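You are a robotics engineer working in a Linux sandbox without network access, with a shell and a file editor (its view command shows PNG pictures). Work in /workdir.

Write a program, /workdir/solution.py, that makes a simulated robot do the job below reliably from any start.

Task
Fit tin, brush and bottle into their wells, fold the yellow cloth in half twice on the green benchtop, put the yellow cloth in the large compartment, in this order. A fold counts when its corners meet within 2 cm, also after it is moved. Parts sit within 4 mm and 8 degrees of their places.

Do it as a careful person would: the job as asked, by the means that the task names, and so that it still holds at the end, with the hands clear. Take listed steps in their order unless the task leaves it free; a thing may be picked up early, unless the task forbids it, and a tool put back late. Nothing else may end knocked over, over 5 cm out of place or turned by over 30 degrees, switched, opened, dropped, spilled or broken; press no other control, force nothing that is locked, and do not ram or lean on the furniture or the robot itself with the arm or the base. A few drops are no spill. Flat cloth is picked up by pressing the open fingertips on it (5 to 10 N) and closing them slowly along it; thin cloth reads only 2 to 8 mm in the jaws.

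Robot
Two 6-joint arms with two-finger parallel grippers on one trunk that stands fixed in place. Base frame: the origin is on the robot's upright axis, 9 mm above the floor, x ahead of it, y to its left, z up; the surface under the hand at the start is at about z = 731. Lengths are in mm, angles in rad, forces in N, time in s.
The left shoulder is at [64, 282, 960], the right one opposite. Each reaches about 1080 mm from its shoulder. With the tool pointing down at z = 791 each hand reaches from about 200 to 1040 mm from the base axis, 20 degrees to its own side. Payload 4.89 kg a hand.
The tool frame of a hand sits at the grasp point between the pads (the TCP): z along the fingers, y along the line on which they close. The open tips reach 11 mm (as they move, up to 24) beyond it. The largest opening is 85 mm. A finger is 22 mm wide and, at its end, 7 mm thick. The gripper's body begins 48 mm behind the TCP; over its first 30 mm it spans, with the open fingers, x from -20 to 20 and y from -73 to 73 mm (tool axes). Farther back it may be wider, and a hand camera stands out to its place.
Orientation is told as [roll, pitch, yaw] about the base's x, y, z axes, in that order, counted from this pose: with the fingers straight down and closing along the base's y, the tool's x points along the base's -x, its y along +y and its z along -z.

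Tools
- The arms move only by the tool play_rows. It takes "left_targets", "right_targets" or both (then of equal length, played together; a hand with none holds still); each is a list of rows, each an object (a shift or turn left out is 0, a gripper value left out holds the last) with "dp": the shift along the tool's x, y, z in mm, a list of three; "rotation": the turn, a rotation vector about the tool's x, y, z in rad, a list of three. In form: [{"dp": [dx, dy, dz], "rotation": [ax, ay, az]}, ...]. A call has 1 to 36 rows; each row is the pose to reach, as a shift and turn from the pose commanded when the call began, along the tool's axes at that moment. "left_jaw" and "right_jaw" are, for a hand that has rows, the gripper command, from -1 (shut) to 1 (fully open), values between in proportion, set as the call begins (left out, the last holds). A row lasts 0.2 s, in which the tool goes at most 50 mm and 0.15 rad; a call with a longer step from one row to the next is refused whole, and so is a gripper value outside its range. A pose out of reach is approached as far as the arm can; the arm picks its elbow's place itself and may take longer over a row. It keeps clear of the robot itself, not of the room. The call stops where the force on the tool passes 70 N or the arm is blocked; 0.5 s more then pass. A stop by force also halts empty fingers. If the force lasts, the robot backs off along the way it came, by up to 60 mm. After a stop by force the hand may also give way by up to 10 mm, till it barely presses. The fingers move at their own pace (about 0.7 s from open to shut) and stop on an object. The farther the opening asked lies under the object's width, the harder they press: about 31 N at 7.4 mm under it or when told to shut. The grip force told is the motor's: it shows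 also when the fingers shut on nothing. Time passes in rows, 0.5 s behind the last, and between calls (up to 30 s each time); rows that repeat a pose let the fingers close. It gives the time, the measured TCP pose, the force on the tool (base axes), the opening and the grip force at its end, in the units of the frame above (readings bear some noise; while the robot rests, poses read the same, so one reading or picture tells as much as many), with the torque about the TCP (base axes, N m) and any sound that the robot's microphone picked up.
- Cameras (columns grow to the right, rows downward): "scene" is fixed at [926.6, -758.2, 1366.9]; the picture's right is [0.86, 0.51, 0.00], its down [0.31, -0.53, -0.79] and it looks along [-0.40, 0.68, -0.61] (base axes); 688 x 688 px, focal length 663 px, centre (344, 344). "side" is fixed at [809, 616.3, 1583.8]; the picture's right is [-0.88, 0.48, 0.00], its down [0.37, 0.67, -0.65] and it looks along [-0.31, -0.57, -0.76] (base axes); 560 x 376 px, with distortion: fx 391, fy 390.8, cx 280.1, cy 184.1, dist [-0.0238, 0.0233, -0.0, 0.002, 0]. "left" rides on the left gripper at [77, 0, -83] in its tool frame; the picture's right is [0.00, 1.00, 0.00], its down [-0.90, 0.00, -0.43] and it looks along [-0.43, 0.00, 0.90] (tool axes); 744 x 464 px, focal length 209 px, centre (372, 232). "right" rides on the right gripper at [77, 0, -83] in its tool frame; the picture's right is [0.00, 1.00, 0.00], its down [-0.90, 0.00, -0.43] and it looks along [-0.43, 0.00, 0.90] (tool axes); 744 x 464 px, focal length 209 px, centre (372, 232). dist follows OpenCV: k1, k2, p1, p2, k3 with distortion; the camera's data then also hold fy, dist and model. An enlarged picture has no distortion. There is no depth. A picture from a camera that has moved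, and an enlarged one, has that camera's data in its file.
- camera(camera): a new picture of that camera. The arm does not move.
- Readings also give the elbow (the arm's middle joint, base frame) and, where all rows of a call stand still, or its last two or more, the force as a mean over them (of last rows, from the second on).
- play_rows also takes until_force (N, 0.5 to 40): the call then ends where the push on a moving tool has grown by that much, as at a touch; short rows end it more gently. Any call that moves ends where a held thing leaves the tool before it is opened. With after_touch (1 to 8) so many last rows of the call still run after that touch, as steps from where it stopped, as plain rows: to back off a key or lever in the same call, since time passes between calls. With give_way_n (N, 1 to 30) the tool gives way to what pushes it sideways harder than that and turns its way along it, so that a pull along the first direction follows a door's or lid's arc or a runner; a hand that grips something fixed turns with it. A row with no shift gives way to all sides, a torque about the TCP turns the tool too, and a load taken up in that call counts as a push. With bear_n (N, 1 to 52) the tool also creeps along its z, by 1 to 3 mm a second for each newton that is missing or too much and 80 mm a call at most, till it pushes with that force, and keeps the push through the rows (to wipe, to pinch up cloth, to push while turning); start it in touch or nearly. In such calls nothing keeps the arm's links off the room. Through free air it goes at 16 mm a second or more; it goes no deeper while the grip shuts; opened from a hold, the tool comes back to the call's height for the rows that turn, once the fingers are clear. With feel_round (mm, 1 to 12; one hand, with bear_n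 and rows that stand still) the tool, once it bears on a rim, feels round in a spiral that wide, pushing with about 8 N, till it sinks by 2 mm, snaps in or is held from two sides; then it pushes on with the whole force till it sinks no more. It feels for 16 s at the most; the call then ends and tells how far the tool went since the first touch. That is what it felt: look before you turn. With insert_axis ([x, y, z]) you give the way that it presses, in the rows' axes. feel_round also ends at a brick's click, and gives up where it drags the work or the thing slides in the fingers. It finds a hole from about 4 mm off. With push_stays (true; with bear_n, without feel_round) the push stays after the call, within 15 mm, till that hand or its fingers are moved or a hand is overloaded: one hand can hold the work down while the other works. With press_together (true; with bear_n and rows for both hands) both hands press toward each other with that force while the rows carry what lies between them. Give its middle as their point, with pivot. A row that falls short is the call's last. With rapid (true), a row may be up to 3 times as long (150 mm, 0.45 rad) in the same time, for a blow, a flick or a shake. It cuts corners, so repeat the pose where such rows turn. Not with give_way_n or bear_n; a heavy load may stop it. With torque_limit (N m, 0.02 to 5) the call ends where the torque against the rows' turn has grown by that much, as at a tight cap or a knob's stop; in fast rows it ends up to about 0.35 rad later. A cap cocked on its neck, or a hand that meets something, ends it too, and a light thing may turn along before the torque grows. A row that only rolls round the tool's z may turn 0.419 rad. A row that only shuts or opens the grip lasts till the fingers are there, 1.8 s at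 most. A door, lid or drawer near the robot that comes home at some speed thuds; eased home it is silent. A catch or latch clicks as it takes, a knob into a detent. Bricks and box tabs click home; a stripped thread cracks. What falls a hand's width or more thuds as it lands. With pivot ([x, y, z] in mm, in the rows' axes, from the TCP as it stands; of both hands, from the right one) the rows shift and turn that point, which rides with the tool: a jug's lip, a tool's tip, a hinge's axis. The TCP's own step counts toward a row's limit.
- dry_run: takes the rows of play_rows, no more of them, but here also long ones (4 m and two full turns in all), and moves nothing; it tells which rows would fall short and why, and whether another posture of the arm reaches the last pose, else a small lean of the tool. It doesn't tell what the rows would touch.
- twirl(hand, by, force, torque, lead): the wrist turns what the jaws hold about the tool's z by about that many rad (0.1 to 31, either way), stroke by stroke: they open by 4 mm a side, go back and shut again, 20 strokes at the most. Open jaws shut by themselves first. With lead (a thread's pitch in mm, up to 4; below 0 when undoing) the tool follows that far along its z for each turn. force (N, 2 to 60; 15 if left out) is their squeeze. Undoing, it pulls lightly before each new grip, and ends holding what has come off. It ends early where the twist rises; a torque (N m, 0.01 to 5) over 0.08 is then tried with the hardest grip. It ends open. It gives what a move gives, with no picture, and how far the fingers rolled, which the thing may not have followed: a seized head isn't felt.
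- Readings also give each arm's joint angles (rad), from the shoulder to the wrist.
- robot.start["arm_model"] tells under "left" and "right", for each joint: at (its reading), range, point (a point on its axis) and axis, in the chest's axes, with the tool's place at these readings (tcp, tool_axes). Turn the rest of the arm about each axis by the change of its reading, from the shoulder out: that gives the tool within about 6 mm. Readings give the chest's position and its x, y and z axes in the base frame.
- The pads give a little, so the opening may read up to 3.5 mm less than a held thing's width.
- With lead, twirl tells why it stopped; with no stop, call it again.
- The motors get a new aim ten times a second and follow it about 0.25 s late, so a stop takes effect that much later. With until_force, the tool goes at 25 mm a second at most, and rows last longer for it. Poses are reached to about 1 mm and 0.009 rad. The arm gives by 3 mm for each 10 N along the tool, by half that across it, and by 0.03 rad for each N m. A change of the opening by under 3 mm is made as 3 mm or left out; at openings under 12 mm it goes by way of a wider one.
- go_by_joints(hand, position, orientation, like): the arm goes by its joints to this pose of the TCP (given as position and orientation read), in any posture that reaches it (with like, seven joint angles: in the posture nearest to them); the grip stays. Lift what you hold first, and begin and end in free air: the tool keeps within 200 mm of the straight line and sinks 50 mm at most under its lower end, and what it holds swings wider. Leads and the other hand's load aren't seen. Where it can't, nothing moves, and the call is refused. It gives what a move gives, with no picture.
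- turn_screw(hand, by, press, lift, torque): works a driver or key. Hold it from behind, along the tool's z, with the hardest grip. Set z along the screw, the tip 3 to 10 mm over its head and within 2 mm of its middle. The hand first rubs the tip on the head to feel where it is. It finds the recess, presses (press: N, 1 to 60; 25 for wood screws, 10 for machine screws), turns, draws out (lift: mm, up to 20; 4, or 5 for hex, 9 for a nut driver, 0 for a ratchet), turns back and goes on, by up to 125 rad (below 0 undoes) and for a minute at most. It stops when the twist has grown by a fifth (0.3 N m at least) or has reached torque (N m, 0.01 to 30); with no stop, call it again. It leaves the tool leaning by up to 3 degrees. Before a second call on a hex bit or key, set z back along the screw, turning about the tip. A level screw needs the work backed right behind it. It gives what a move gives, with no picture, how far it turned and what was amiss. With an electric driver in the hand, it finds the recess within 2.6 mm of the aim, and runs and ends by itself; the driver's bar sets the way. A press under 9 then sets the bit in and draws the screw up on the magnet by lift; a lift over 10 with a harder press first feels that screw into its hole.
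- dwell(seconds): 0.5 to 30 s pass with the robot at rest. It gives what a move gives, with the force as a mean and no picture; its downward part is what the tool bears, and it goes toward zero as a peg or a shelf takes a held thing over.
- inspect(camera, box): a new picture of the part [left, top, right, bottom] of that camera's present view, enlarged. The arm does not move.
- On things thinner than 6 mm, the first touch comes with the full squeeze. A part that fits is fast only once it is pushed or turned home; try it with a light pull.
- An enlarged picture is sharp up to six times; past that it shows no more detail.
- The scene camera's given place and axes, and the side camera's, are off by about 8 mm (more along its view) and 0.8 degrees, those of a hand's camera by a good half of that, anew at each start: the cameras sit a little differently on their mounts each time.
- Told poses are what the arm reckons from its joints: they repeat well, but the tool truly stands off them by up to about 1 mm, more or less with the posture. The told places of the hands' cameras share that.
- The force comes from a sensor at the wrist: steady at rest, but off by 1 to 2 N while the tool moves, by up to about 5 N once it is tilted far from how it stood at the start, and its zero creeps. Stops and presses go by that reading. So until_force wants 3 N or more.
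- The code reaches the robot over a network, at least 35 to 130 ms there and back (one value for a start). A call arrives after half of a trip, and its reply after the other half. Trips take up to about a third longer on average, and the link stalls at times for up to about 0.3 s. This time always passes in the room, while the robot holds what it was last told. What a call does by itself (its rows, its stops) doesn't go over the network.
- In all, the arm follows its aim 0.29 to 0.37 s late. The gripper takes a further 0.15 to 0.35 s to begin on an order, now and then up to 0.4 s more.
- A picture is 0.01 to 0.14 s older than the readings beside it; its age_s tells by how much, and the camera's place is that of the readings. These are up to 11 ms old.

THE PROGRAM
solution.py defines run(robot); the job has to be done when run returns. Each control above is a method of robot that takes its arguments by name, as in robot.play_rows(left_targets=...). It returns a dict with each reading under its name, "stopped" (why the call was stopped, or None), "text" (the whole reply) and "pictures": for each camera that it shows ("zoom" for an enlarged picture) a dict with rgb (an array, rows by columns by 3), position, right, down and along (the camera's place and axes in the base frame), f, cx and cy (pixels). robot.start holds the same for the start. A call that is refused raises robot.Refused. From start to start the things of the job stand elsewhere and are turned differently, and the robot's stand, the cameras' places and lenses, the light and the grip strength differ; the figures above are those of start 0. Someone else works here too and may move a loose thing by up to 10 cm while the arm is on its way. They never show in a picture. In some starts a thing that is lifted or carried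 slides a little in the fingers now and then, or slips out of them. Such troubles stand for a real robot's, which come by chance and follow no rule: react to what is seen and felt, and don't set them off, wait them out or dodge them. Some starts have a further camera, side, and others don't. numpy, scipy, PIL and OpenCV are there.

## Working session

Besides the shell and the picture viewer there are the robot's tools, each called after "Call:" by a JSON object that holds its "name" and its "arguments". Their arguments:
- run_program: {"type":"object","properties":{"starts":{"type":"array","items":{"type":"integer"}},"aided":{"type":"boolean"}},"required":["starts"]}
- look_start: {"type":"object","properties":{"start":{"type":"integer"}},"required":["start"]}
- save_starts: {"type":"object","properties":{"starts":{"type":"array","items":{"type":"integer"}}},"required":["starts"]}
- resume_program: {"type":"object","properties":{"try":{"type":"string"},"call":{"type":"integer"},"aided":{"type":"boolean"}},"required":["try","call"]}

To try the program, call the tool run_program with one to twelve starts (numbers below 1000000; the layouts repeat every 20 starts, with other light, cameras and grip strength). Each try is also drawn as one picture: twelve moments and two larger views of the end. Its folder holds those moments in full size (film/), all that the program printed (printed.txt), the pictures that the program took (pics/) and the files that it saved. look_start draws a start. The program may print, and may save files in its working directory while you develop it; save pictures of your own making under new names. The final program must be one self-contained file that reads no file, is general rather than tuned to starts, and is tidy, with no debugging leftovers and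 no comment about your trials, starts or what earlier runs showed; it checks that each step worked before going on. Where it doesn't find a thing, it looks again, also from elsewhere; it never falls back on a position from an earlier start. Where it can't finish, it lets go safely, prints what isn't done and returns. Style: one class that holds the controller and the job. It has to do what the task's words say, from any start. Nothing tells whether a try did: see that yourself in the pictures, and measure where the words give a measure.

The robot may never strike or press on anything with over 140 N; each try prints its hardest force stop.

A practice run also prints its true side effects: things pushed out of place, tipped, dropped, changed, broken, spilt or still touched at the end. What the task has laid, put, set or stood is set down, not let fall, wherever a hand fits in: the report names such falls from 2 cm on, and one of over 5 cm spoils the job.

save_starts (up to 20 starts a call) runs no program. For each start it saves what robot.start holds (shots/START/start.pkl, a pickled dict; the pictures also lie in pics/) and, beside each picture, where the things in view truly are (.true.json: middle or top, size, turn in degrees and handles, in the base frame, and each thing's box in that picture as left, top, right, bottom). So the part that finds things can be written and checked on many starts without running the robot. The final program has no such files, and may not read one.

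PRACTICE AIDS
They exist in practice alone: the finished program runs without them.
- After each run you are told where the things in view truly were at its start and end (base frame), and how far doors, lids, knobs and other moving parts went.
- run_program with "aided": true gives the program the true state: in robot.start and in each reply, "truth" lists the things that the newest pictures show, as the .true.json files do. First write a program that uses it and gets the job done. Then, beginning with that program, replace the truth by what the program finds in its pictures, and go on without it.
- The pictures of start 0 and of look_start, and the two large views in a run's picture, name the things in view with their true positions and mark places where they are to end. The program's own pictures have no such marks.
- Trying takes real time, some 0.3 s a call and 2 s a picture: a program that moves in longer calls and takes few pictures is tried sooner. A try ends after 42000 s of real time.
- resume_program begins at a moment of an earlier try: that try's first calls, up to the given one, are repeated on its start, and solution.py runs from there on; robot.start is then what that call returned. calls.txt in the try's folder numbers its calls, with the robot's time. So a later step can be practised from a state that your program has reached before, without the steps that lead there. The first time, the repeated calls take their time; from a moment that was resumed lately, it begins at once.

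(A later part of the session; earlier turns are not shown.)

```bash
cd /workdir && cat src/50_spread.py
```

```text
    # ------------------------------------------------------ spreading the cloth

    def choose_stage(self):
        """The place for the spread cloth: on the bench, clear of the box and in reach of both hands."""
        corners = cv2.boxPoints(cv2.minAreaRect(contour(self.bench)))
        angle = wrap(bearing(max(corners[1] - corners[0], corners[2] - corners[1], key=norm)) - np.pi / 2, np.pi)
        half = CLOTH_SIDE / 2

        def merit(stage):
            square = placed(rectangle((half, half)), stage)
            on_bench = min(depth_inside(self.bench, corner) for corner in square)
            off_box = -max(depth_inside(square, point) for point in resampled(self.box_outline(), 20))
            reach = min(self.spare_reach(hand, self.tip_pose(placed((ahead, SIDE[hand] * 130), stage), 0, 0, lean))
                        for hand in HANDS for ahead, lean in ((half, (0, 0)), (-half, LAYING_LEAN * heading(angle))))
            return 3 * min(on_bench - 30, 0) + min(2 * (off_box - 100), 0.1 * (100 - off_box)) + min(reach, 60)

        places = [vec(*turned((x, y), angle), angle) for x in range(400, 760, 10) for y in range(-200, 300, 20)]
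        self.stage = max(places, key=merit)

    def stage_corners(self):
        return placed(rectangle((CLOTH_SIDE / 2, CLOTH_SIDE / 2)), self.stage)

    def spot_cloth(self, view, middle=(700, 0), half=(450, 900), cell=2.0):
        """The cloth's outline in a view."""
        colours, points = self.plan_view(view, middle, half, self.bench_z + 3, cell)
        mask = self.cloth_mask(colours, points, 0.5) & ~self.region(placed(rectangle(INSERT_HALF), self.box), points)
        patches = self.blobs(ndimage.binary_opening(mask), points, least=5000)
        if not patches:
            return None
        return resampled(ndimage.gaussian_filter1d(resampled(patches[0], 1.0), 1.5, axis=0, mode="wrap"), 2.0)

    def see_cloth(self, expected):
        """The cloth's outline from above; `expected` holds points around which it should lie."""
        for _ in range(5):
            corners = cv2.boxPoints(cv2.minAreaRect(contour(expected)))
            short, long = sorted((corners[1] - corners[0], corners[2] - corners[1]), key=norm)
            middle, height = corners.mean(axis=0), np.clip(norm(short) + 170, 330, 500)
            period = np.pi if norm(long) > norm(short) + 60 else np.pi / 2
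            poses = {hand: self.vantage(hand, middle, height, self.easy_yaw(hand, middle, bearing(short), period))
                     for hand in HANDS}
            hand = max(HANDS, key=lambda h: self.spare_reach(h, pose(middle, self.bench_z + 100)))
            self.travel(hand, poses[hand], OPEN, rest=2)
            view = self.look(hand)
            outline = self.spot_cloth(view)
            if outline is None:
                expected = self.search("the cloth", self.spot_cloth)
                continue
            expected = outline
            pixels = self.project(view, outline, self.bench_z) / view["centre"]
            if pixels.min() > 0.03 and pixels[:, 0].max() < 1.97 and pixels[:, 1].max() < 1.02:
                middle, half = (outline.max(axis=0) + outline.min(axis=0)) / 2, np.ptp(outline, axis=0) / 2 + 25
                view = self.look(hand, outline + 30 * unit(outline - middle), self.bench_z)
                sharper = self.spot_cloth(view, middle, half, 1.0)
                return outline if sharper is None else sharper
        raise RuntimeError("the cloth could not be seen whole")

    @staticmethod
    def bends(outline, reach):
        """How far the outline turns left at each point, and its outward direction, over `reach` points."""
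        ahead, behind = unit(np.roll(outline, -reach, axis=0) - outline), unit(outline - np.roll(outline, reach, axis=0))
        return wrap(bearing(ahead.T) - bearing(behind.T)), unit(turned(ahead + behind, -np.pi / 2))

    def cloth_tips(self, outline):
        """The outline's points that could be corners: index and how much each looks like a true one."""
        fine, middle, wide = (self.bends(outline, reach)[0] for reach in (5, 12, 22))
        sharpness = fine + middle
        peaks = (sharpness == ndimage.maximum_filter1d(sharpness, 25, mode="wrap")) & (middle > 0.6)
        likeness = -abs(middle - 1.6) - 0.6 * abs(wide - 1.6) - 1.5 * np.maximum(1.3 - fine, 0)
        return [(index, likeness[index]) for index in np.flatnonzero(peaks)]

    def hold_pairs(self, outline):
        """Pairs of outline points to lift the cloth by, those first that look like the ends of one hem."""
        tips, pairs, count = self.cloth_tips(outline), [], len(outline)
        notches = np.maximum(-self.bends(outline, 6)[0] - 0.15, 0) / 6
        for first, first_likeness in tips:
            for second, second_likeness in tips:
                between = np.arange(first, first + (second - first) % count) % count
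                length = 2.0 * len(between)
                hem = np.interp(length - CLOTH_SIDE, [-150, -40, -8, 15, 70], [-1.5, -0.6, 0, 0, -1.5])
                hem = max(hem - notches[between].sum(), -2)
                repeated = all(norm(outline[[first, second]] - spot).min() < 60 for spot in self.let_go_at)
                if 140 < norm(outline[first] - outline[second]) < CLOTH_SIDE + 40:
                    pairs.append((first_likeness + second_likeness + hem - 0.7 * repeated, first, second))
        return [list(pair[1:]) for pair in sorted(pairs, reverse=True)]

    def pinch_pose(self, hand, point, outward, inset, away_from=None):
        """The pose whose jaws close across the cloth's rim at a point, or None if it is out of reach."""
        xy, across = point - inset * outward, turned(outward, np.pi / 2)
        yaw = self.easy_yaw(hand, xy, bearing(across))
        if away_from is not None and norm(away_from - xy) < 230 and heading(yaw) @ unit(away_from - xy) < -0.2:
            yaw = self.easy_yaw(hand, xy, yaw + np.pi, 2 * np.pi)
        q = self.reaching(hand, xy, 0, yaw, across=across)
        return q if self.spare_reach(hand, q) > 10 and abs(q[3] - yaw) < 0.01 else None

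    def approaches(self, grips):
        return {hand: self.way_to(hand, drawn_back(q, 100)) + [drawn_back(q, 35)] for hand, q in grips.items()}

    def pinch(self, grips, gap, inward=None, force=7):
        """Presses the open fingertips on the cloth and shuts them. With `inward`, the hands follow
        that way, so that the fingers on the cloth stay put. Gives the hands that hold it."""
        if len(grips) == 1:
            self.withdraw(OTHER[next(iter(grips))])
        self.move(self.approaches(grips), jaws=dict.fromkeys(grips, gap))
        self.move({hand: drawn_back(q, 6) for hand, q in grips.items()}, step=5, until_force=5)
        self.grip(dict.fromkeys(grips, gap), rows=6, bear_n=force)
        for opening in () if inward is None else np.linspace(gap, 0, 6)[1:]:
            self.move({hand: self.where(hand) + pose(inward * gap / 10, 0) for hand in grips},
                      jaws=dict.fromkeys(grips, opening), rest=1, bear_n=force)
        self.grip(dict.fromkeys(grips, 0), rows=7 if inward is None else 3, bear_n=force)
        return [hand for hand in grips if self.has_cloth(hand)]

    def has_cloth(self, hand):
        return 1.0 < self.opening(hand) < 30

    def release(self, hands):
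        """Opens the jaws a little and draws the fingers off the cloth."""
        self.grip(dict.fromkeys(hands, 24))
        clear = {hand: drawn_back(self.where(hand), 50) for hand in hands}
        self.move({hand: [q, pose(q, max(q[2], self.bench_z + 130), q[3])] for hand, q in clear.items()}, step=15)

    def trail(self, hand, start, end, height):
        """Draws the cloth in one hand from over start down to end, and lets go."""
        yaw = self.where(hand)[3]
        self.move({hand: [self.reaching(hand, self.fingertips(hand)[:2], height, yaw),
                          self.reaching(hand, start, height, yaw), self.reaching(hand, end, 14, yaw)]}, step=25)
        self.release([hand])

    def lay_out(self, splay):
        """Lifts the cloth in both hands, draws it taut, and lays it on the stage. The jaws have closed
        at the angle `splay` to the square on the line between them. Tells whether it was laid."""
        half, start = CLOTH_SIDE / 2, {hand: self.fingertips(hand)[:2] for hand in HANDS}
        swing = wrap(self.stage[2] + np.pi / 2 - bearing(start["left"] - start["right"]))
        yaws = {hand: self.where(hand)[3] + swing for hand in HANDS}

        def holding(hand, width, ahead, height, laid=0.0):
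            yaw = yaws[hand] + wrap(self.stage[2] + np.pi / 2 - yaws[hand], np.pi) - SIDE[hand] * laid * splay
            lean = (1 - laid) * vec(0, -SIDE[hand] * splay) + laid * LAYING_LEAN * heading(-SIDE[hand] * splay)
            return self.reaching(hand, placed((ahead, SIDE[hand] * width / 2), self.stage), height, yaw,
                                 turned(lean, self.stage[2]))

        slack = max(norm(start["left"] - start["right"]) - 10, 150)
        if self.move({hand: [self.reaching(hand, start[hand], 130, self.where(hand)[3]),
                             holding(hand, slack, half + 25, 335)] for hand in HANDS}, step=25, rest=2):
            self.move({hand: holding(hand, CLOTH_SIDE + 50, half + 25, 335) for hand in HANDS}, step=5, until_force=3)
        taut = norm(self.fingertips("left") - self.fingertips("right"))
        if taut > CLOTH_SIDE + 40 or not all(map(self.has_cloth, HANDS)):
            return False
        stops = ((half + 20, 305, 0), (half - 45, 225, 0.1), (55 - half, 40, 0.9), (25 - half, 15, 1))
        if not self.move({hand: [holding(hand, taut - 8, *stop) for stop in stops] for hand in HANDS}, step=25):
            return False
        self.let_go_at = [self.fingertips(hand)[:2] for hand in HANDS]
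        self.release(HANDS)
        return True

    def lift_and_lay(self, points, outwards, inset, splay):
        """Takes the cloth at two points of its rim and lays it out. Tells whether the hands got there."""
        for hand in HANDS:
            self.withdraw(hand)
        for order in (1, -1):
            leftward = heading(self.stage[2] + np.pi / 2)
            chosen = dict(zip(HANDS, np.argsort(-points @ leftward)[::order]))
            grips = {hand: self.pinch_pose(hand, points[i], outwards[i], inset, points[1 - i]) for hand, i in chosen.items()}
            if (unit(points[chosen["left"]] - points[chosen["right"]]) @ leftward > -0.35
                    and all(q is not None for q in grips.values()) and self.can_move(self.approaches(grips))):
                break
        else:
            return False
        self.chosen = {hand: points[i] for hand, i in chosen.items()}
        self.let_go_at = points
        if len(self.pinch(grips, 44)) < 2:
            self.release(HANDS)
        elif not self.lay_out(splay):
            holding = [hand for hand in HANDS if self.has_cloth(hand)][:1]
            self.release([hand for hand in HANDS if hand not in holding])
            for hand in holding:
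                self.withdraw(OTHER[hand])
                self.trail(hand, placed((0, -SIDE[hand] * 160), self.stage), placed((0, SIDE[hand] * 200), self.stage), 380)
        return True

    def loosen(self, outline):
        """One attempt at opening up the crumpled cloth. Gives points around which it lies afterwards."""
        outward, pairs = self.bends(outline, 14)[1], self.hold_pairs(outline)
        for pair in pairs[:1] if norm(outline.mean(axis=0) - self.stage[:2]) > 140 else pairs[:6]:
            if self.lift_and_lay(outline[pair], outward[pair], 14, np.pi / 4):
                return self.stage_corners()
        return self.fetch(outline, pairs[0] if pairs else range(0, len(outline), 10))

    def fetch(self, outline, choices):
        """Drags the cloth onto the stage by the chosen point that leads the way."""
        outward, middle = self.bends(outline, 14)[1], outline.mean(axis=0)
        way = unit(self.stage[:2] - middle)
        for index in sorted(choices, key=lambda i: -outline[i] @ way) + list(np.argsort(-outline @ way)[::8]):
            for hand in sorted(HANDS, key=lambda h: norm(self.arm_base(h) - outline[index])):
                grip = self.pinch_pose(hand, outline[index], outward[index], 14)
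                if grip is not None:
                    self.chosen = {hand: outline[index]}
                    end = self.stage[:2] + 130 * way
                    if self.pinch({hand: grip}, 44):
                        self.trail(hand, end - 30 * way, end, 25)
                        return outline + 0.6 * (end - outline[index])
                    self.release([hand])
                    return outline
        raise RuntimeError("the cloth lies out of reach")

    def cloth_corners(self, outline):
        """The corners (near right, far right, far left, near left) of the quadrilateral whose sides fit
        the outline, and how far the outline strays from it at the most."""
        corners = np.float64(cv2.boxPoints(cv2.minAreaRect(contour(outline))))
        corners = corners[np.argsort(wrap(bearing((corners - corners.mean(axis=0)).T) - self.stage[2]))]
        for _ in range(2):
            normals, offsets = [], []
            for start, end in zip(corners, np.roll(corners, -1, axis=0)):
                along, across = turned(outline - start, -bearing(end - start)).T
                on_side = (abs(along / norm(end - start) - 0.5) < 0.42) & (abs(across) < 45)
                if on_side.sum() < 10:
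                    return corners, np.inf
                dx, dy, x, y = cv2.fitLine(contour(outline[on_side]), cv2.DIST_HUBER, 0, 0.01, 0.01)[:, 0]
                normals.append((-dy, dx))
                offsets.append(dx * y - dy * x)
            corners = np.array([np.linalg.lstsq([normals[i - 1], normals[i]], [offsets[i - 1], offsets[i]], rcond=None)[0]
                                for i in range(4)])
        strays = [abs(depth_inside(corners, point)) for point in outline]
        return corners, max(strays + [abs(depth_inside(outline, corner)) for corner in corners])

    def smooth_corner(self, corner, outward, height):
        """Sweeps the shut fingertips outward just over the cloth, which unrolls a curled corner."""
        hand = max(HANDS, key=lambda h: self.spare_reach(h, self.tip_pose(corner, 0, 0)))
        yaw = self.easy_yaw(hand, corner, bearing(outward) + np.pi / 2)
        start, end = corner - 75 * outward, corner + 10 * outward
        self.travel(hand, self.tip_pose(start, 25, yaw), 0)
        self.move({hand: [self.tip_pose(start, height, yaw), self.tip_pose(end, height, yaw)]}, step=5, until_force=8)
        self.rise(hand, 130)

    def spread(self, expected):
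        """Works the cloth until it lies flat on the stage. Gives its corners."""
        sweeps = 0
        for _ in range(24):
            outline = self.see_cloth(expected)
            corners, stray = self.cloth_corners(outline)
            sides = np.roll(corners, -1, axis=0) - corners
            square = stray < 50 and abs(norm(sides) - CLOTH_SIDE - 3).max() < 14
            bluntness = np.array([-depth_inside(outline, corner) for corner in corners])
            if square and norm(corners - self.stage_corners()).max() < 85:
                if stray < 15 and bluntness.max() < (7, 9, 12)[sweeps]:
                    return corners
                if sweeps < 2 and bluntness.max() > 7:
                    for corner in corners[bluntness > 7]:
                        self.smooth_corner(corner, unit(corner - corners.mean(axis=0)), (3.5, 2.5)[sweeps])
                    expected, sweeps = corners, sweeps + 1
                    continue
            sweeps, expected, hem = 0, self.stage_corners(), unit(sides[1])
            if not (square and self.lift_and_lay(corners[1:3] + [38 * hem, -38 * hem], [turned(hem, -np.pi / 2)] * 2, 9, 0.0)):
                expected = self.loosen(outline)
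        raise RuntimeError("the cloth would not lie flat")
```

```bash
cd /workdir && cat src/60_fold.py src/90_job.py; ls exp; cat exp/cl.py exp/s2.py
```

```text
    # ------------------------------------------------------ folding the cloth

    def edge_shift(self, view, start, end, outward):
        """How far the cloth's rim lies beyond the line from start to end, or None if it is not seen there."""
        line = np.column_stack([np.linspace(start, end, 15), np.tile(outward, (15, 1))])
        yellowness, z, shift = self.tints(view["image"])["yellowness"], self.bench_z + 2, 0.0
        for span in (28, 8):
            edges = self.find_edges(view, yellowness, line, vec(*(shift * outward), 0), z, span)
            shifts = (self.on_plane(view, edges, z) - line[:, :2]) @ outward
            shift = np.median(shifts)
        inside, outside = (np.median(ndimage.map_coordinates(
            yellowness, self.project(view, line[:, :2] + (shift + way) * outward, z).T[::-1], order=1)) for way in (-6, 6))
        return shift if inside - outside > 0.3 and np.median(abs(shifts - shift)) < 2.5 else None

    def see_corner(self, hand, corner, first, second):
        """Measures a corner of the cloth, whose rims run along `first` and `second`, with a hand's camera."""
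        view = self.look(hand, rectangle((115, 115)) + corner + 25 * (first + second), self.bench_z)
        shifts = [self.edge_shift(view, corner + 35 * along, corner + 80 * along, -inward)
                  for along, inward in ((first, second), (second, first))]
        return None if None in shifts else corner - shifts[0] * second - shifts[1] * first

    def fold_over(self, carried, targets, insets=(18, 18), gap=40, depth=31, low=5, overshoot=0, force=7, lean=0.0, spread=(0.5, 0.5), apex=0.42, tilt=0.03, sweep=True):
        """Lays two corners of the cloth, one in each hand, on their targets. Tells whether the cloth
        was folded; if not, it is left lying."""
        way = unit((targets - carried).sum(axis=0))
        across = turned(way, np.pi / 2)
        across *= np.sign(across @ (carried[1] - carried[0]))
        inwards = (across, -across)

        def holding(share, height, splay, end_lean=0.0):
            poses = {}
            for hand, corner, target, inward, inset, part in zip(HANDS, carried, targets, inwards, insets, spread):
                xy = corner + inset * inward + depth * way + share * (target - corner - (2 * depth + overshoot) * way)
                yaw = self.easy_yaw(hand, (corner + target) / 2, bearing(inward), 2 * np.pi)
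                poses[hand] = self.reaching(hand, xy, height, yaw, splay * part * inward - end_lean * way)
            return poses

        for hand in HANDS:
            self.withdraw(hand)
        span = norm(targets - carried).mean() - 2 * depth
        stops = ((0.03, 25, 0), (0.3, 0.85 * apex * span, 0), (0.5, apex * span, 0), (0.7, 0.75 * apex * span, lean / 2), (0.9, 35, lean), (1, low, lean))
        for splay in np.arange(0, 0.9, 0.1):
            grips = {hand: q - pose(way * gap / 2, 0) for hand, q in holding(0, 0, splay, -tilt).items()}
            arcs = {hand: [holding(share, height, splay, l)[hand] for share, height, l in stops] for hand in HANDS}
            if self.can_move({hand: path + arcs[hand] for hand, path in self.approaches(grips).items()}):
                break
        self.dev_note("splay", splay)
        if len(self.pinch(grips, gap, way, force)) < 2:
            self.release(HANDS)
            return False
        self.move(arcs, step=15, rest=1)
        self.dev_note("down", 0)
        if not sweep:
            self.release(HANDS)
            return True
        self.grip(dict.fromkeys(HANDS, 20))
        self.move({hand: [arc[-1] + pose((depth + 15) * way, 0), arc[-1] + pose((depth + 20) * way, 30)] for hand, arc in arcs.items()}, step=6)
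        self.move({hand: at_height(self.where(hand), self.bench_z + 130) for hand in HANDS})
        return True

    def fold_first(self, corners, **k):
        """Lays the far hem on the near one."""
        return self.fold_over(corners[[2, 1]], corners[[3, 0]], **k)

    def fold_second(self, corners, **k):
        """Lays the strip's right end on its left one."""
        return self.fold_over(corners[[1, 0]], corners[[2, 3]], **{**dict(tilt=0.08, low=9, insets=(15, 18), spread=(1, 0)), **k})

    def stow(self, corners, gap=50, depth=39):
        """Takes the folded cloth by its spine and draws it over the rim into the large compartment."""
        spine, leftward = (corners[0] + corners[1]) / 2, unit(corners[2] + corners[3] - corners[0] - corners[1])
        yaw = self.easy_yaw("right", spine, bearing(leftward) + np.pi / 2)
        if not self.pinch({"right": self.reaching("right", spine + (depth - gap / 2) * leftward, 0, yaw, 0.12 * leftward)}, gap, leftward):
            self.release(["right"])
            return False
        middle, inward = placed(COMPARTMENT_MIDDLE, self.box), heading(self.box[2] - np.pi / 2)
        turn = wrap(bearing(-inward) - bearing(leftward))
        self.move({"right": [self.tip_pose(spine, 25, yaw)] + [
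            self.tip_pose(middle + along * inward, height, yaw + turn)
            for along, height in ((-150, 48), (-40, 48), (10, 30), (90 - depth, 18))]}, step=15, rest=1)
        self.release(["right"])
        return True
    # ------------------------------------------------------------------- job

    def run(self):
        self.survey()
        for name in PARTS:
            self.fit_into_well(name)


def run(robot):
    BootCareJob(robot).run()
_.py
base.py
c1.py
c2.py
c3.py
c4.py
c5.py
c6.py
cl.py
e1.py
e2.py
e3.py
f2.py
f3.py
i1.py
k1.py
p1.py
p2.py
s1.py
s2.py
def quick_parts(s):
    for name in PARTS:
        part = PARTS[name]
        for _ in range(5):
            p = tplace(s, name); w = s.well(name); t = s.true(name)
            if norm((p - w)[:2]) < 4 or t['tilt'] > 10 or t['foot_top_z'][0] > s.bench_z + 2: break
            for n in PARTS:
                if n not in s.seated: s.places[n] = tplace(s, n)
            h = s.hand_for(p)
            g = pose(p, s.bench_z + part['tips'] + tip_length(part['width']), s.grasp_yaw(h, name, p))
            s.travel(h, at_height(g, g[2] + 65), part['width'] + 16)
            if norm((tplace(s, name) - p)[:2]) > 3: continue
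            s.move({h: g}, step=15); s.grip({h: 0})
            if h == 'left': s.hand_over(name)
            else: s.insert(name, vec(0, 0, 0))
        s.seated.append(name); log(name, s.tell(name), s.well(name))
def vu(s, v, u): return placed((v, u), s.T)
def tovu(s, p): return turned(np.asarray(p)[..., :2] - s.T[:2], -s.T[2])
def own(s): return np.array(s.true('cloth')['own_corners'])
def say(s, tag):
    c = own(s); t = s.true('cloth')
    log(f"[{s.robot.n} {s.reading['time']:.0f}s] {tag}:", ' '.join('(%d %d %d)' % (*tovu(s, p), p[2] - s.bench_z) for p in c), 'open', t.get('lies_open'), 'top', t['top_z'] - s.bench_z,
        '|', ' '.join('%s(%d %d %d) w%.1f F%s' % (h[0], *tovu(s, tip(s, h)), tip(s, h)[2] - s.bench_z, s.opening(h), np.round(s.reading[h + '_ft_force']).astype(int)) for h in HANDS))
def tip(s, h):
    q = s.where(h); return q[:3] + 23.8 * tool_axes(q)[:, 2]
def tips(s, xy, height, yaw, lean=(0, 0)):
    q = pose(xy, s.bench_z + height, yaw, lean); q[:3] -= 23.8 * tool_axes(q)[:, 2]; return q
def reaching(s, h, xy, height, yaw, lean=(0, 0)):
    for k in np.arange(0, 0.9, 0.03):
        q = tips(s, xy, height, yaw, lean + k * unit(xy - s.arm_base(h)))
        if s.spare_reach(h, q) > 15: break
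    return q
def up(q, d): return at_height(q, q[2] + d)
def pinch(s, grips, gap=40, force=7, steps=(0,), drop=100):
    s.move({h: s.way_to(h, up(q, drop)) for h, q in grips.items()}, jaws={h: gap for h in grips})
    for h, q in grips.items():
        s.move({h: up(q, 12)}, step=15 if drop < 60 else 5, **({} if drop < 60 else dict(until_force=4)))
    s.grip({h: gap for h in grips}, rows=6, bear_n=force)
    for w in steps: s.grip({h: w for h in grips}, rows=6 if len(steps) == 1 else 3, bear_n=force)
def snap(s, tag, cam='scene', half=330, at=None):
    if cam not in s.robot.start['pictures']: cam = 'scene'
    p = s.robot.start['pictures'][cam]
    c = vec(*s.true('cloth')['centre']) if at is None else at; d = c - p['position']; z = d @ p['along']
    x, y, r = p['cx'] + p['f'] * (d @ p['right']) / z, p['cy'] + p['f'] * (d @ p['down']) / z, p['f'] * half / z
    H, W = p['rgb'].shape[:2]
    box = [int(np.clip(x - r, 0, W - 40)), int(np.clip(y - r * .8, 0, H - 40)), int(np.clip(x + r, 40, W)), int(np.clip(y + r * .8, 40, H))]
    cv2.imwrite(f'{tag}.png', s.robot.inspect(camera=cam, box=box)['pictures']['zoom']['rgb'][:, :, ::-1])
def overhead(s, xy, h='left', height=420, half=260):
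    s.travel(h, s.vantage(h, xy, height, s.easy_yaw(h, xy, s.T[2])), OPEN, rest=1)
    return s.look(h, placed(rectangle((half * .8, half)), vec(*xy, s.T[2])), s.bench_z)
def clear_parts(s):
    spots = [vu(s, v, u) for v, u in ((-300, 570), (-200, 570), (-300, 470), (-100, 570), (0, 570), (100, 570))]
    for name in PARTS:
        part = PARTS[name]
        for _ in range(3):
            p = tplace(s, name); t = s.true(name)
            if tovu(s, p)[1] > 330: break
            for n in PARTS: s.places[n] = tplace(s, n)
            g = pose(p, s.bench_z + 4 + tip_length(part['width']), s.grasp_yaw('left', name, p))
            s.travel('left', at_height(g, g[2] + 75), part['width'] + 16)
            if norm((tplace(s, name) - p)[:2]) > 3: continue
            s.move({'left': g}, step=15); s.grip({'left': 0})
            spot = next(x for x in spots if min(norm(x - tplace(s, n)[:2]) for n in PARTS) > 85)
            e = pose(spot, g[2] + 20, s.arm_bearing('left', spot))
            s.move({'left': [up(g, 100), up(e, 80), e]}); s.grip({'left': 85}, rows=3); s.rise('left', 130)
def one_drag(s, h, g, yaw, path):
    pinch(s, {h: reaching(s, h, g, 0, s.easy_yaw(h, g, yaw))}); say(s, 'pinched1')
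    y = s.where(h)[3]
    s.move({h: [up(s.where(h), 40)] + [reaching(s, h, p[:2], p[2], y) for p in path]}, step=25); say(s, 'dragged')
def both(s, v, half, height, u0=30, turn=0.0):
    return {h: reaching(s, h, vu(s, v, u0 + SIDE[h] * half), height, s.T[2] + turn * SIDE[h]) for h in HANDS}
def tipshot(s, h, tag):
    cv2.imwrite(f'{tag}.png', s.robot.inspect(camera=h, box=[300, 215, 444, 305])['pictures']['zoom']['rgb'][:, :, ::-1])
def dry(s, goals):
    call = {}
    for h, q in goals.items():
        start = s.where(h); axes = tool_axes(start); way = np.vstack([start, q]); rows = []
        for a, b in zip(way, way[1:]): rows += [a + (b - a) * k for k in (0.5, 1)]
        call[h + '_targets'] = [dict(dp=(axes.T @ (p[:3] - start[:3])).tolist(), rotation=Rotation.from_matrix(axes.T @ tool_axes(p)).as_rotvec().tolist()) for p in rows]
    return s.robot.robot.dry_run(**call)['text']
def fold(s, pairs, od=15, oe=20, gap=40, apex=0.42, short=15, low=8, tilt=0.0, spread=(0, 0), tag='f', lean_end=0.0):
    c = own(s)[:, :2]; grips = {}; info = {}
    hands = list(pairs)
    P = {h: pairs[h][0](c) for h in hands}; Q = {h: pairs[h][1](c) for h in hands}
    for h, sp in zip(hands, spread):
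        o = hands[1 - hands.index(h)]
        d = unit(Q[h] - P[h]); e = unit(P[o] - P[h]); g = P[h] + od * d + oe * e
        n = turned(d, np.pi / 2); n = n * np.sign(n @ e)
        grips[h] = tips(s, g, 0, s.easy_yaw(h, g, bearing(n), 2 * np.pi), sp * n); info[h] = (d, n, sp * n)
    log(dry(s, {h: [up(q, 100), q] for h, q in grips.items()}))
    pinch(s, grips, gap=gap, drop=50); say(s, 'pinched')
    c = own(s)[:, :2]; path = {}
    for h in hands:
        d, n, lean = info[h]; start = tip(s, h)[:2]; end = pairs[h][1](c) + oe * n - short * d; L = norm(end - start)
        path[h] = [tips(s, start + (end - start) * k, z, grips[h][3], lean + k * lean_end * d) for k, z in ((0.03, 25), (0.3, apex * L * 0.85), (0.5, apex * L), (0.7, apex * L * 0.75), (0.9, 40))]
    s.move(path, step=20, rest=1); say(s, 'near')
    for h in hands: s.look(h)
    c = own(s)[:, :2]
    s.move({h: tips(s, pairs[h][1](c) + oe * info[h][1] - short * info[h][0], low, grips[h][3], info[h][2] + lean_end * info[h][0]) for h in hands}, step=10, rest=1); say(s, 'down')
    for h in hands: tipshot(s, h, f'{tag}_{h}_a')
    s.grip({h: 40 for h in hands}); say(s, 'open')
    for h in hands: tipshot(s, h, f'{tag}_{h}_b')
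    s.move({h: at_height(s.where(h), s.bench_z + 90) for h in hands}, step=10); say(s, 'up')
def packet(s):
    c = own(s); t = np.array(s.true('cloth')['corners'])
    D = norm(c[:, None] - c[None]); log('   own gaps', [round(D[i, j]) for i in range(4) for j in range(i)], 'outline', [tuple(tovu(s, p).round()) for p in t].__repr__().replace('np.float64', '').replace('.0', ''))
def fold_one(s, h, P, Q, od=15, gap=40, apex=0.42, short=18, low=10, tag='g', lean_end=0.0, force=7):
    d = unit(Q - P); g = P + od * d; yaw = s.easy_yaw(h, g, bearing(d) + np.pi / 2)
    c0 = own(s)[:, :2]; far = np.argsort(norm(c0 - Q))[:2]
    pinch(s, {h: tips(s, g, 0, yaw)}, gap=gap, drop=50, force=force); say(s, 'pinched'); tipshot(s, h, f'{tag}_0')
    start = tip(s, h)[:2]; end = Q + (own(s)[far, :2] - c0[far]).mean(0) - short * d; L = norm(end - start)
    path = [tips(s, start + (end - start) * k, z, yaw, k * lean_end * d) for k, z in ((0.03, 25), (0.3, apex * L * 0.85), (0.5, apex * L), (0.7, apex * L * 0.75), (0.9, 45))]
    s.move({h: path[:3]}, step=20, rest=1); say(s, 'apex'); snap(s, f'{tag}_1', half=200)
    s.move({h: path[3:]}, step=20, rest=1); say(s, 'near'); s.look(h)
    end = Q + (own(s)[far, :2] - c0[far]).mean(0) - short * d
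    s.move({h: tips(s, end, low, yaw, lean_end * d)}, step=10, rest=1); say(s, 'down'); snap(s, f'{tag}_2', half=150)
    s.grip({h: 60}); say(s, 'open')
    s.move({h: at_height(s.where(h), s.bench_z + 110)}, step=10); say(s, 'up'); packet(s); snap(s, f'{tag}_3', half=150)
def pat(s, h, xy, yaw, force=5):
    s.move({h: s.way_to(h, tips(s, xy, 35, yaw))}, jaws={h: 0}); s.touch_down(h, s.bench_z + 20, force, 5); s.grip({h: 0}, rows=3, bear_n=force); say(s, 'pressed')
    s.move({h: tips(s, xy, 60, yaw)}, step=15, rest=2); say(s, 'patted'); packet(s)
def stow(s, h, P, d, od=18, gap=50, tag='h', L=155):
    g = P + od * d; yaw = s.easy_yaw(h, g, bearing(d) + np.pi / 2)
    s.move({OTHER[h]: s.way_to(OTHER[h], s.rest_pose(OTHER[h]))})
    pinch(s, {h: tips(s, g, 0, yaw)}, gap=gap, drop=70); say(s, 'pinched'); tipshot(s, h, f'{tag}_0')
    mid = placed(COMPARTMENT_MIDDLE, s.box); D = heading(s.box[2] + wrap(bearing(d) - s.box[2] + np.pi / 4, 2 * np.pi) // (np.pi / 2) * (np.pi / 2)); y2 = yaw + wrap(bearing(D) - bearing(d))
    s.move({h: [tips(s, g + 15 * d, 40, yaw), tips(s, g + 90 * d, 140, yaw), tips(s, g + 110 * d, 215, yaw)]}, step=20, rest=1); say(s, 'hang'); packet(s); snap(s, f'{tag}_1', half=200)
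    s.move({h: tips(s, mid + 80 * D, 215, y2)}, step=25, rest=2); say(s, 'over'); packet(s)
    s.move({h: [tips(s, mid + x * D, z, y2) for x, z in ((80, 160), (55, 135), (-20, 65), (-55, 22))]}, step=15, rest=1); say(s, 'laid'); snap(s, f'{tag}_2', half=200)
    s.grip({h: 50}); s.move({h: at_height(s.where(h), s.bench_z + 130)}, step=15); say(s, 'up'); packet(s); snap(s, f'{tag}_3', half=200)
def fold2h(s, P, Q, track, od=12, oe=20, gap=40, apex=0.42, low=8, spread=0.0, tag='f', outward=True, bias=0):
    """P, Q: {hand: corner}; track: {hand: own corner index whose shift tells the target's shift}"""
    grips = {}; info = {}; c0 = own(s)[:, :2]
    for h in HANDS:
        d = unit(Q[h] - P[h]); e = unit(P[OTHER[h]] - P[h]); g = P[h] + od * d + oe * e
        n = turned(d, np.pi / 2); n = n * np.sign(n @ e); yaw = s.easy_yaw(h, g, bearing(n), 2 * np.pi if outward else np.pi)
        for k in np.arange(spread, 0.6, 0.03) if spread else np.arange(0, -0.6, -0.03):
            grips[h] = tips(s, g, 0, yaw, k * n)
            if s.spare_reach(h, grips[h]) > 12: break
        info[h] = (d, n, k * n)
    log(dry(s, {h: [up(q, 100), q] for h, q in grips.items()})[:300], [info[h][2] for h in HANDS])
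    pinch(s, grips, gap=gap, drop=50); say(s, 'pinched')
    for h in HANDS: tipshot(s, h, f'{tag}_{h}_0')
    path = {}; flap = {}
    T = lambda h: Q[h] + own(s)[track[h], :2] - c0[track[h]]
    for h in HANDS:
        d, n, lean = info[h]; start = tip(s, h)[:2]; flap[h] = norm(Q[h] - P[h]) - (T(h) - start) @ d
        end = T(h) + oe * n - flap[h] * d; L = norm(end - start)
        path[h] = [reaching(s, h, start + (end - start) * k, z, grips[h][3], lean) for k, z in ((0.03, 25), (0.3, apex * L * 0.85), (0.5, apex * L), (0.7, apex * L * 0.75), (0.9, 40))]
    log('flap', flap)
    s.move(path, step=20, rest=1); say(s, 'near')
    s.move({h: reaching(s, h, T(h) + oe * info[h][1] - (flap[h] + bias) * info[h][0], low, grips[h][3], info[h][2]) for h in HANDS}, step=10, rest=1); say(s, 'down')
    for h in HANDS: tipshot(s, h, f'{tag}_{h}_1')
    s.grip({h: 70 for h in HANDS}); say(s, 'open')
    for h in HANDS: tipshot(s, h, f'{tag}_{h}_2')
    s.move({h: at_height(s.where(h), s.bench_z + 90) for h in HANDS}, step=10); say(s, 'up'); packet(s)
def drag_in(s, P, d, od=14, gap=50, tag='h'):
    h = 'right'; g = P + od * d; yaw = s.easy_yaw(h, g, bearing(d) + np.pi / 2)
    s.move({OTHER[h]: s.way_to(OTHER[h], s.rest_pose(OTHER[h]))})
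    pinch(s, {h: tips(s, g, 0, yaw)}, gap=gap, drop=70); say(s, 'pinched'); tipshot(s, h, f'{tag}_0')
    mid = placed(COMPARTMENT_MIDDLE, s.box); D = heading(s.box[2] + np.pi / 2); y2 = yaw + wrap(bearing(D) - bearing(d))
    s.move({h: [tips(s, g - 10 * d, 25, yaw), tips(s, mid + 150 * D, 48, y2)]}, step=15, rest=1); say(s, 'at rim'); packet(s); snap(s, f'{tag}_1', half=200)
    s.move({h: [tips(s, mid + 40 * D, 48, y2), tips(s, mid - 10 * D, 30, y2)]}, step=15, rest=1); say(s, 'over'); packet(s); snap(s, f'{tag}_2', half=200)
    s.move({h: [tips(s, mid - 55 * D, 18, y2)]}, step=15, rest=1); say(s, 'laid'); packet(s)
    s.grip({h: 50}); s.move({h: at_height(s.where(h), s.bench_z + 130)}, step=15); say(s, 'up'); packet(s); snap(s, f'{tag}_3', half=200)
def quad(s):
    t = np.array(s.true('cloth')['corners'])[:, :2]; m = t.mean(0)
    return {('far' if p[0] > 0 else 'near') + ('L' if p[1] > 0 else 'R'): x for x, p in zip(t, turned(t - m, -s.T[2]))}
def gaps(s):
    c = own(s); D = norm(c[:, None] - c[None]); return sorted(round(D[i, j]) for i in range(4) for j in range(i))
def clog(name):
    f = getattr(Dev, name)
    def g(s, *a, **k):
        if name == 'pinch' and getattr(s, 'chosen', None):
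            c = own(s); s.picks = ' '.join('%s%d:%d' % (h[0], int(norm(c[:, :2] - i).argmin()), int(norm(c[:, :2] - i).min())) for h, i in s.chosen.items()); s.chosen = None
        if name == 'release' and getattr(s, 'folding', 0): snap(s, f'd{s.robot.n:03d}', half=180)
        r = f(s, *a, **k)
        if name == 'see_cloth':
            s.last = r; s.k = getattr(s, 'k', 0) + 1; pickle.dump(dict(outline=r, own=own(s), z=s.bench_z, view=s.robot.n, stage=s.stage, open=s.true('cloth')['lies_open'], let_go_at=s.let_go_at), open(f'o{s.k:02d}.pk', 'wb'))
            cs, stray = s.cloth_corners(r)
            if s.k > 11 and not getattr(s, 'folding', 0): s.mark('stuck'); raise RuntimeError('enough')
            log(f"SEE [{s.robot.n} {s.reading['time']:.0f}s]", ' '.join('(%d %d %d)' % (*tovu(s, p), p[2] - s.bench_z) for p in own(s)), 'open', s.true('cloth')['lies_open'], 'quad', norm(cs - np.roll(cs, 1, 0)).round(), 'stray %.0f' % stray, np.round([-depth_inside(r, c) for c in cs]) if stray < 50 else '', gaps(s) if getattr(s, 'folding', 0) else '')
        elif name == 'pinch':
            if getattr(s, 'folding', 0): say(s, name); [tipshot(s, h, f't{s.robot.n:03d}') for h in a[0]]
            else: log('  pinch', s.picks, [s.opening(h) for h in a[0]])
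        elif name == 'lay_out': log('  lay_out', r, np.round(norm(s.let_go_at[0] - s.let_go_at[-1])))
        elif name in ('trail', 'smooth_corner'): log('  ' + name)
        elif name == 'see_corner':
            c = own(s)[:, :2]; log('  corner', a[0], None if r is None else (tovu(s, r) - tovu(s, c[norm(c - r).argmin()])).round(1), 'view', s.robot.n)
        return r
    setattr(Dev, name, g)
for n in ('see_cloth', 'pinch', 'lay_out', 'trail', 'release', 'see_corner', 'smooth_corner'): clog(n)
def note(s, tag, x):
    if tag != 'down': return log('  ', tag, x)
    say(s, 'down'); snap(s, f'd{s.robot.n:03d}', half=180)
    for h in HANDS: tipshot(s, h, f't{s.robot.n:03d}')
Dev.dev_note = note
def begin(s):
    t = s.true('benchtop'); s.T = vec(*t['top'][:2], np.radians(t['yaw'] + 90))
    s.survey(); clear_parts(s); s.choose_stage(); log('stage', tovu(s, s.stage)); s.mark('parts')
def folds(s, corners):
    s.folding = 1
    log('FOLD1', s.fold_first(corners)); corners, _ = s.cloth_corners(s.see_cloth(corners)); s.corners = corners; s.mark('once')
    log('FOLD2', s.fold_second(corners)); corners, _ = s.cloth_corners(s.see_cloth(corners)); s.corners = corners; s.mark('twice')
    log('STOW', s.stow(corners)); s.see_cloth(s.box_outline())
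```

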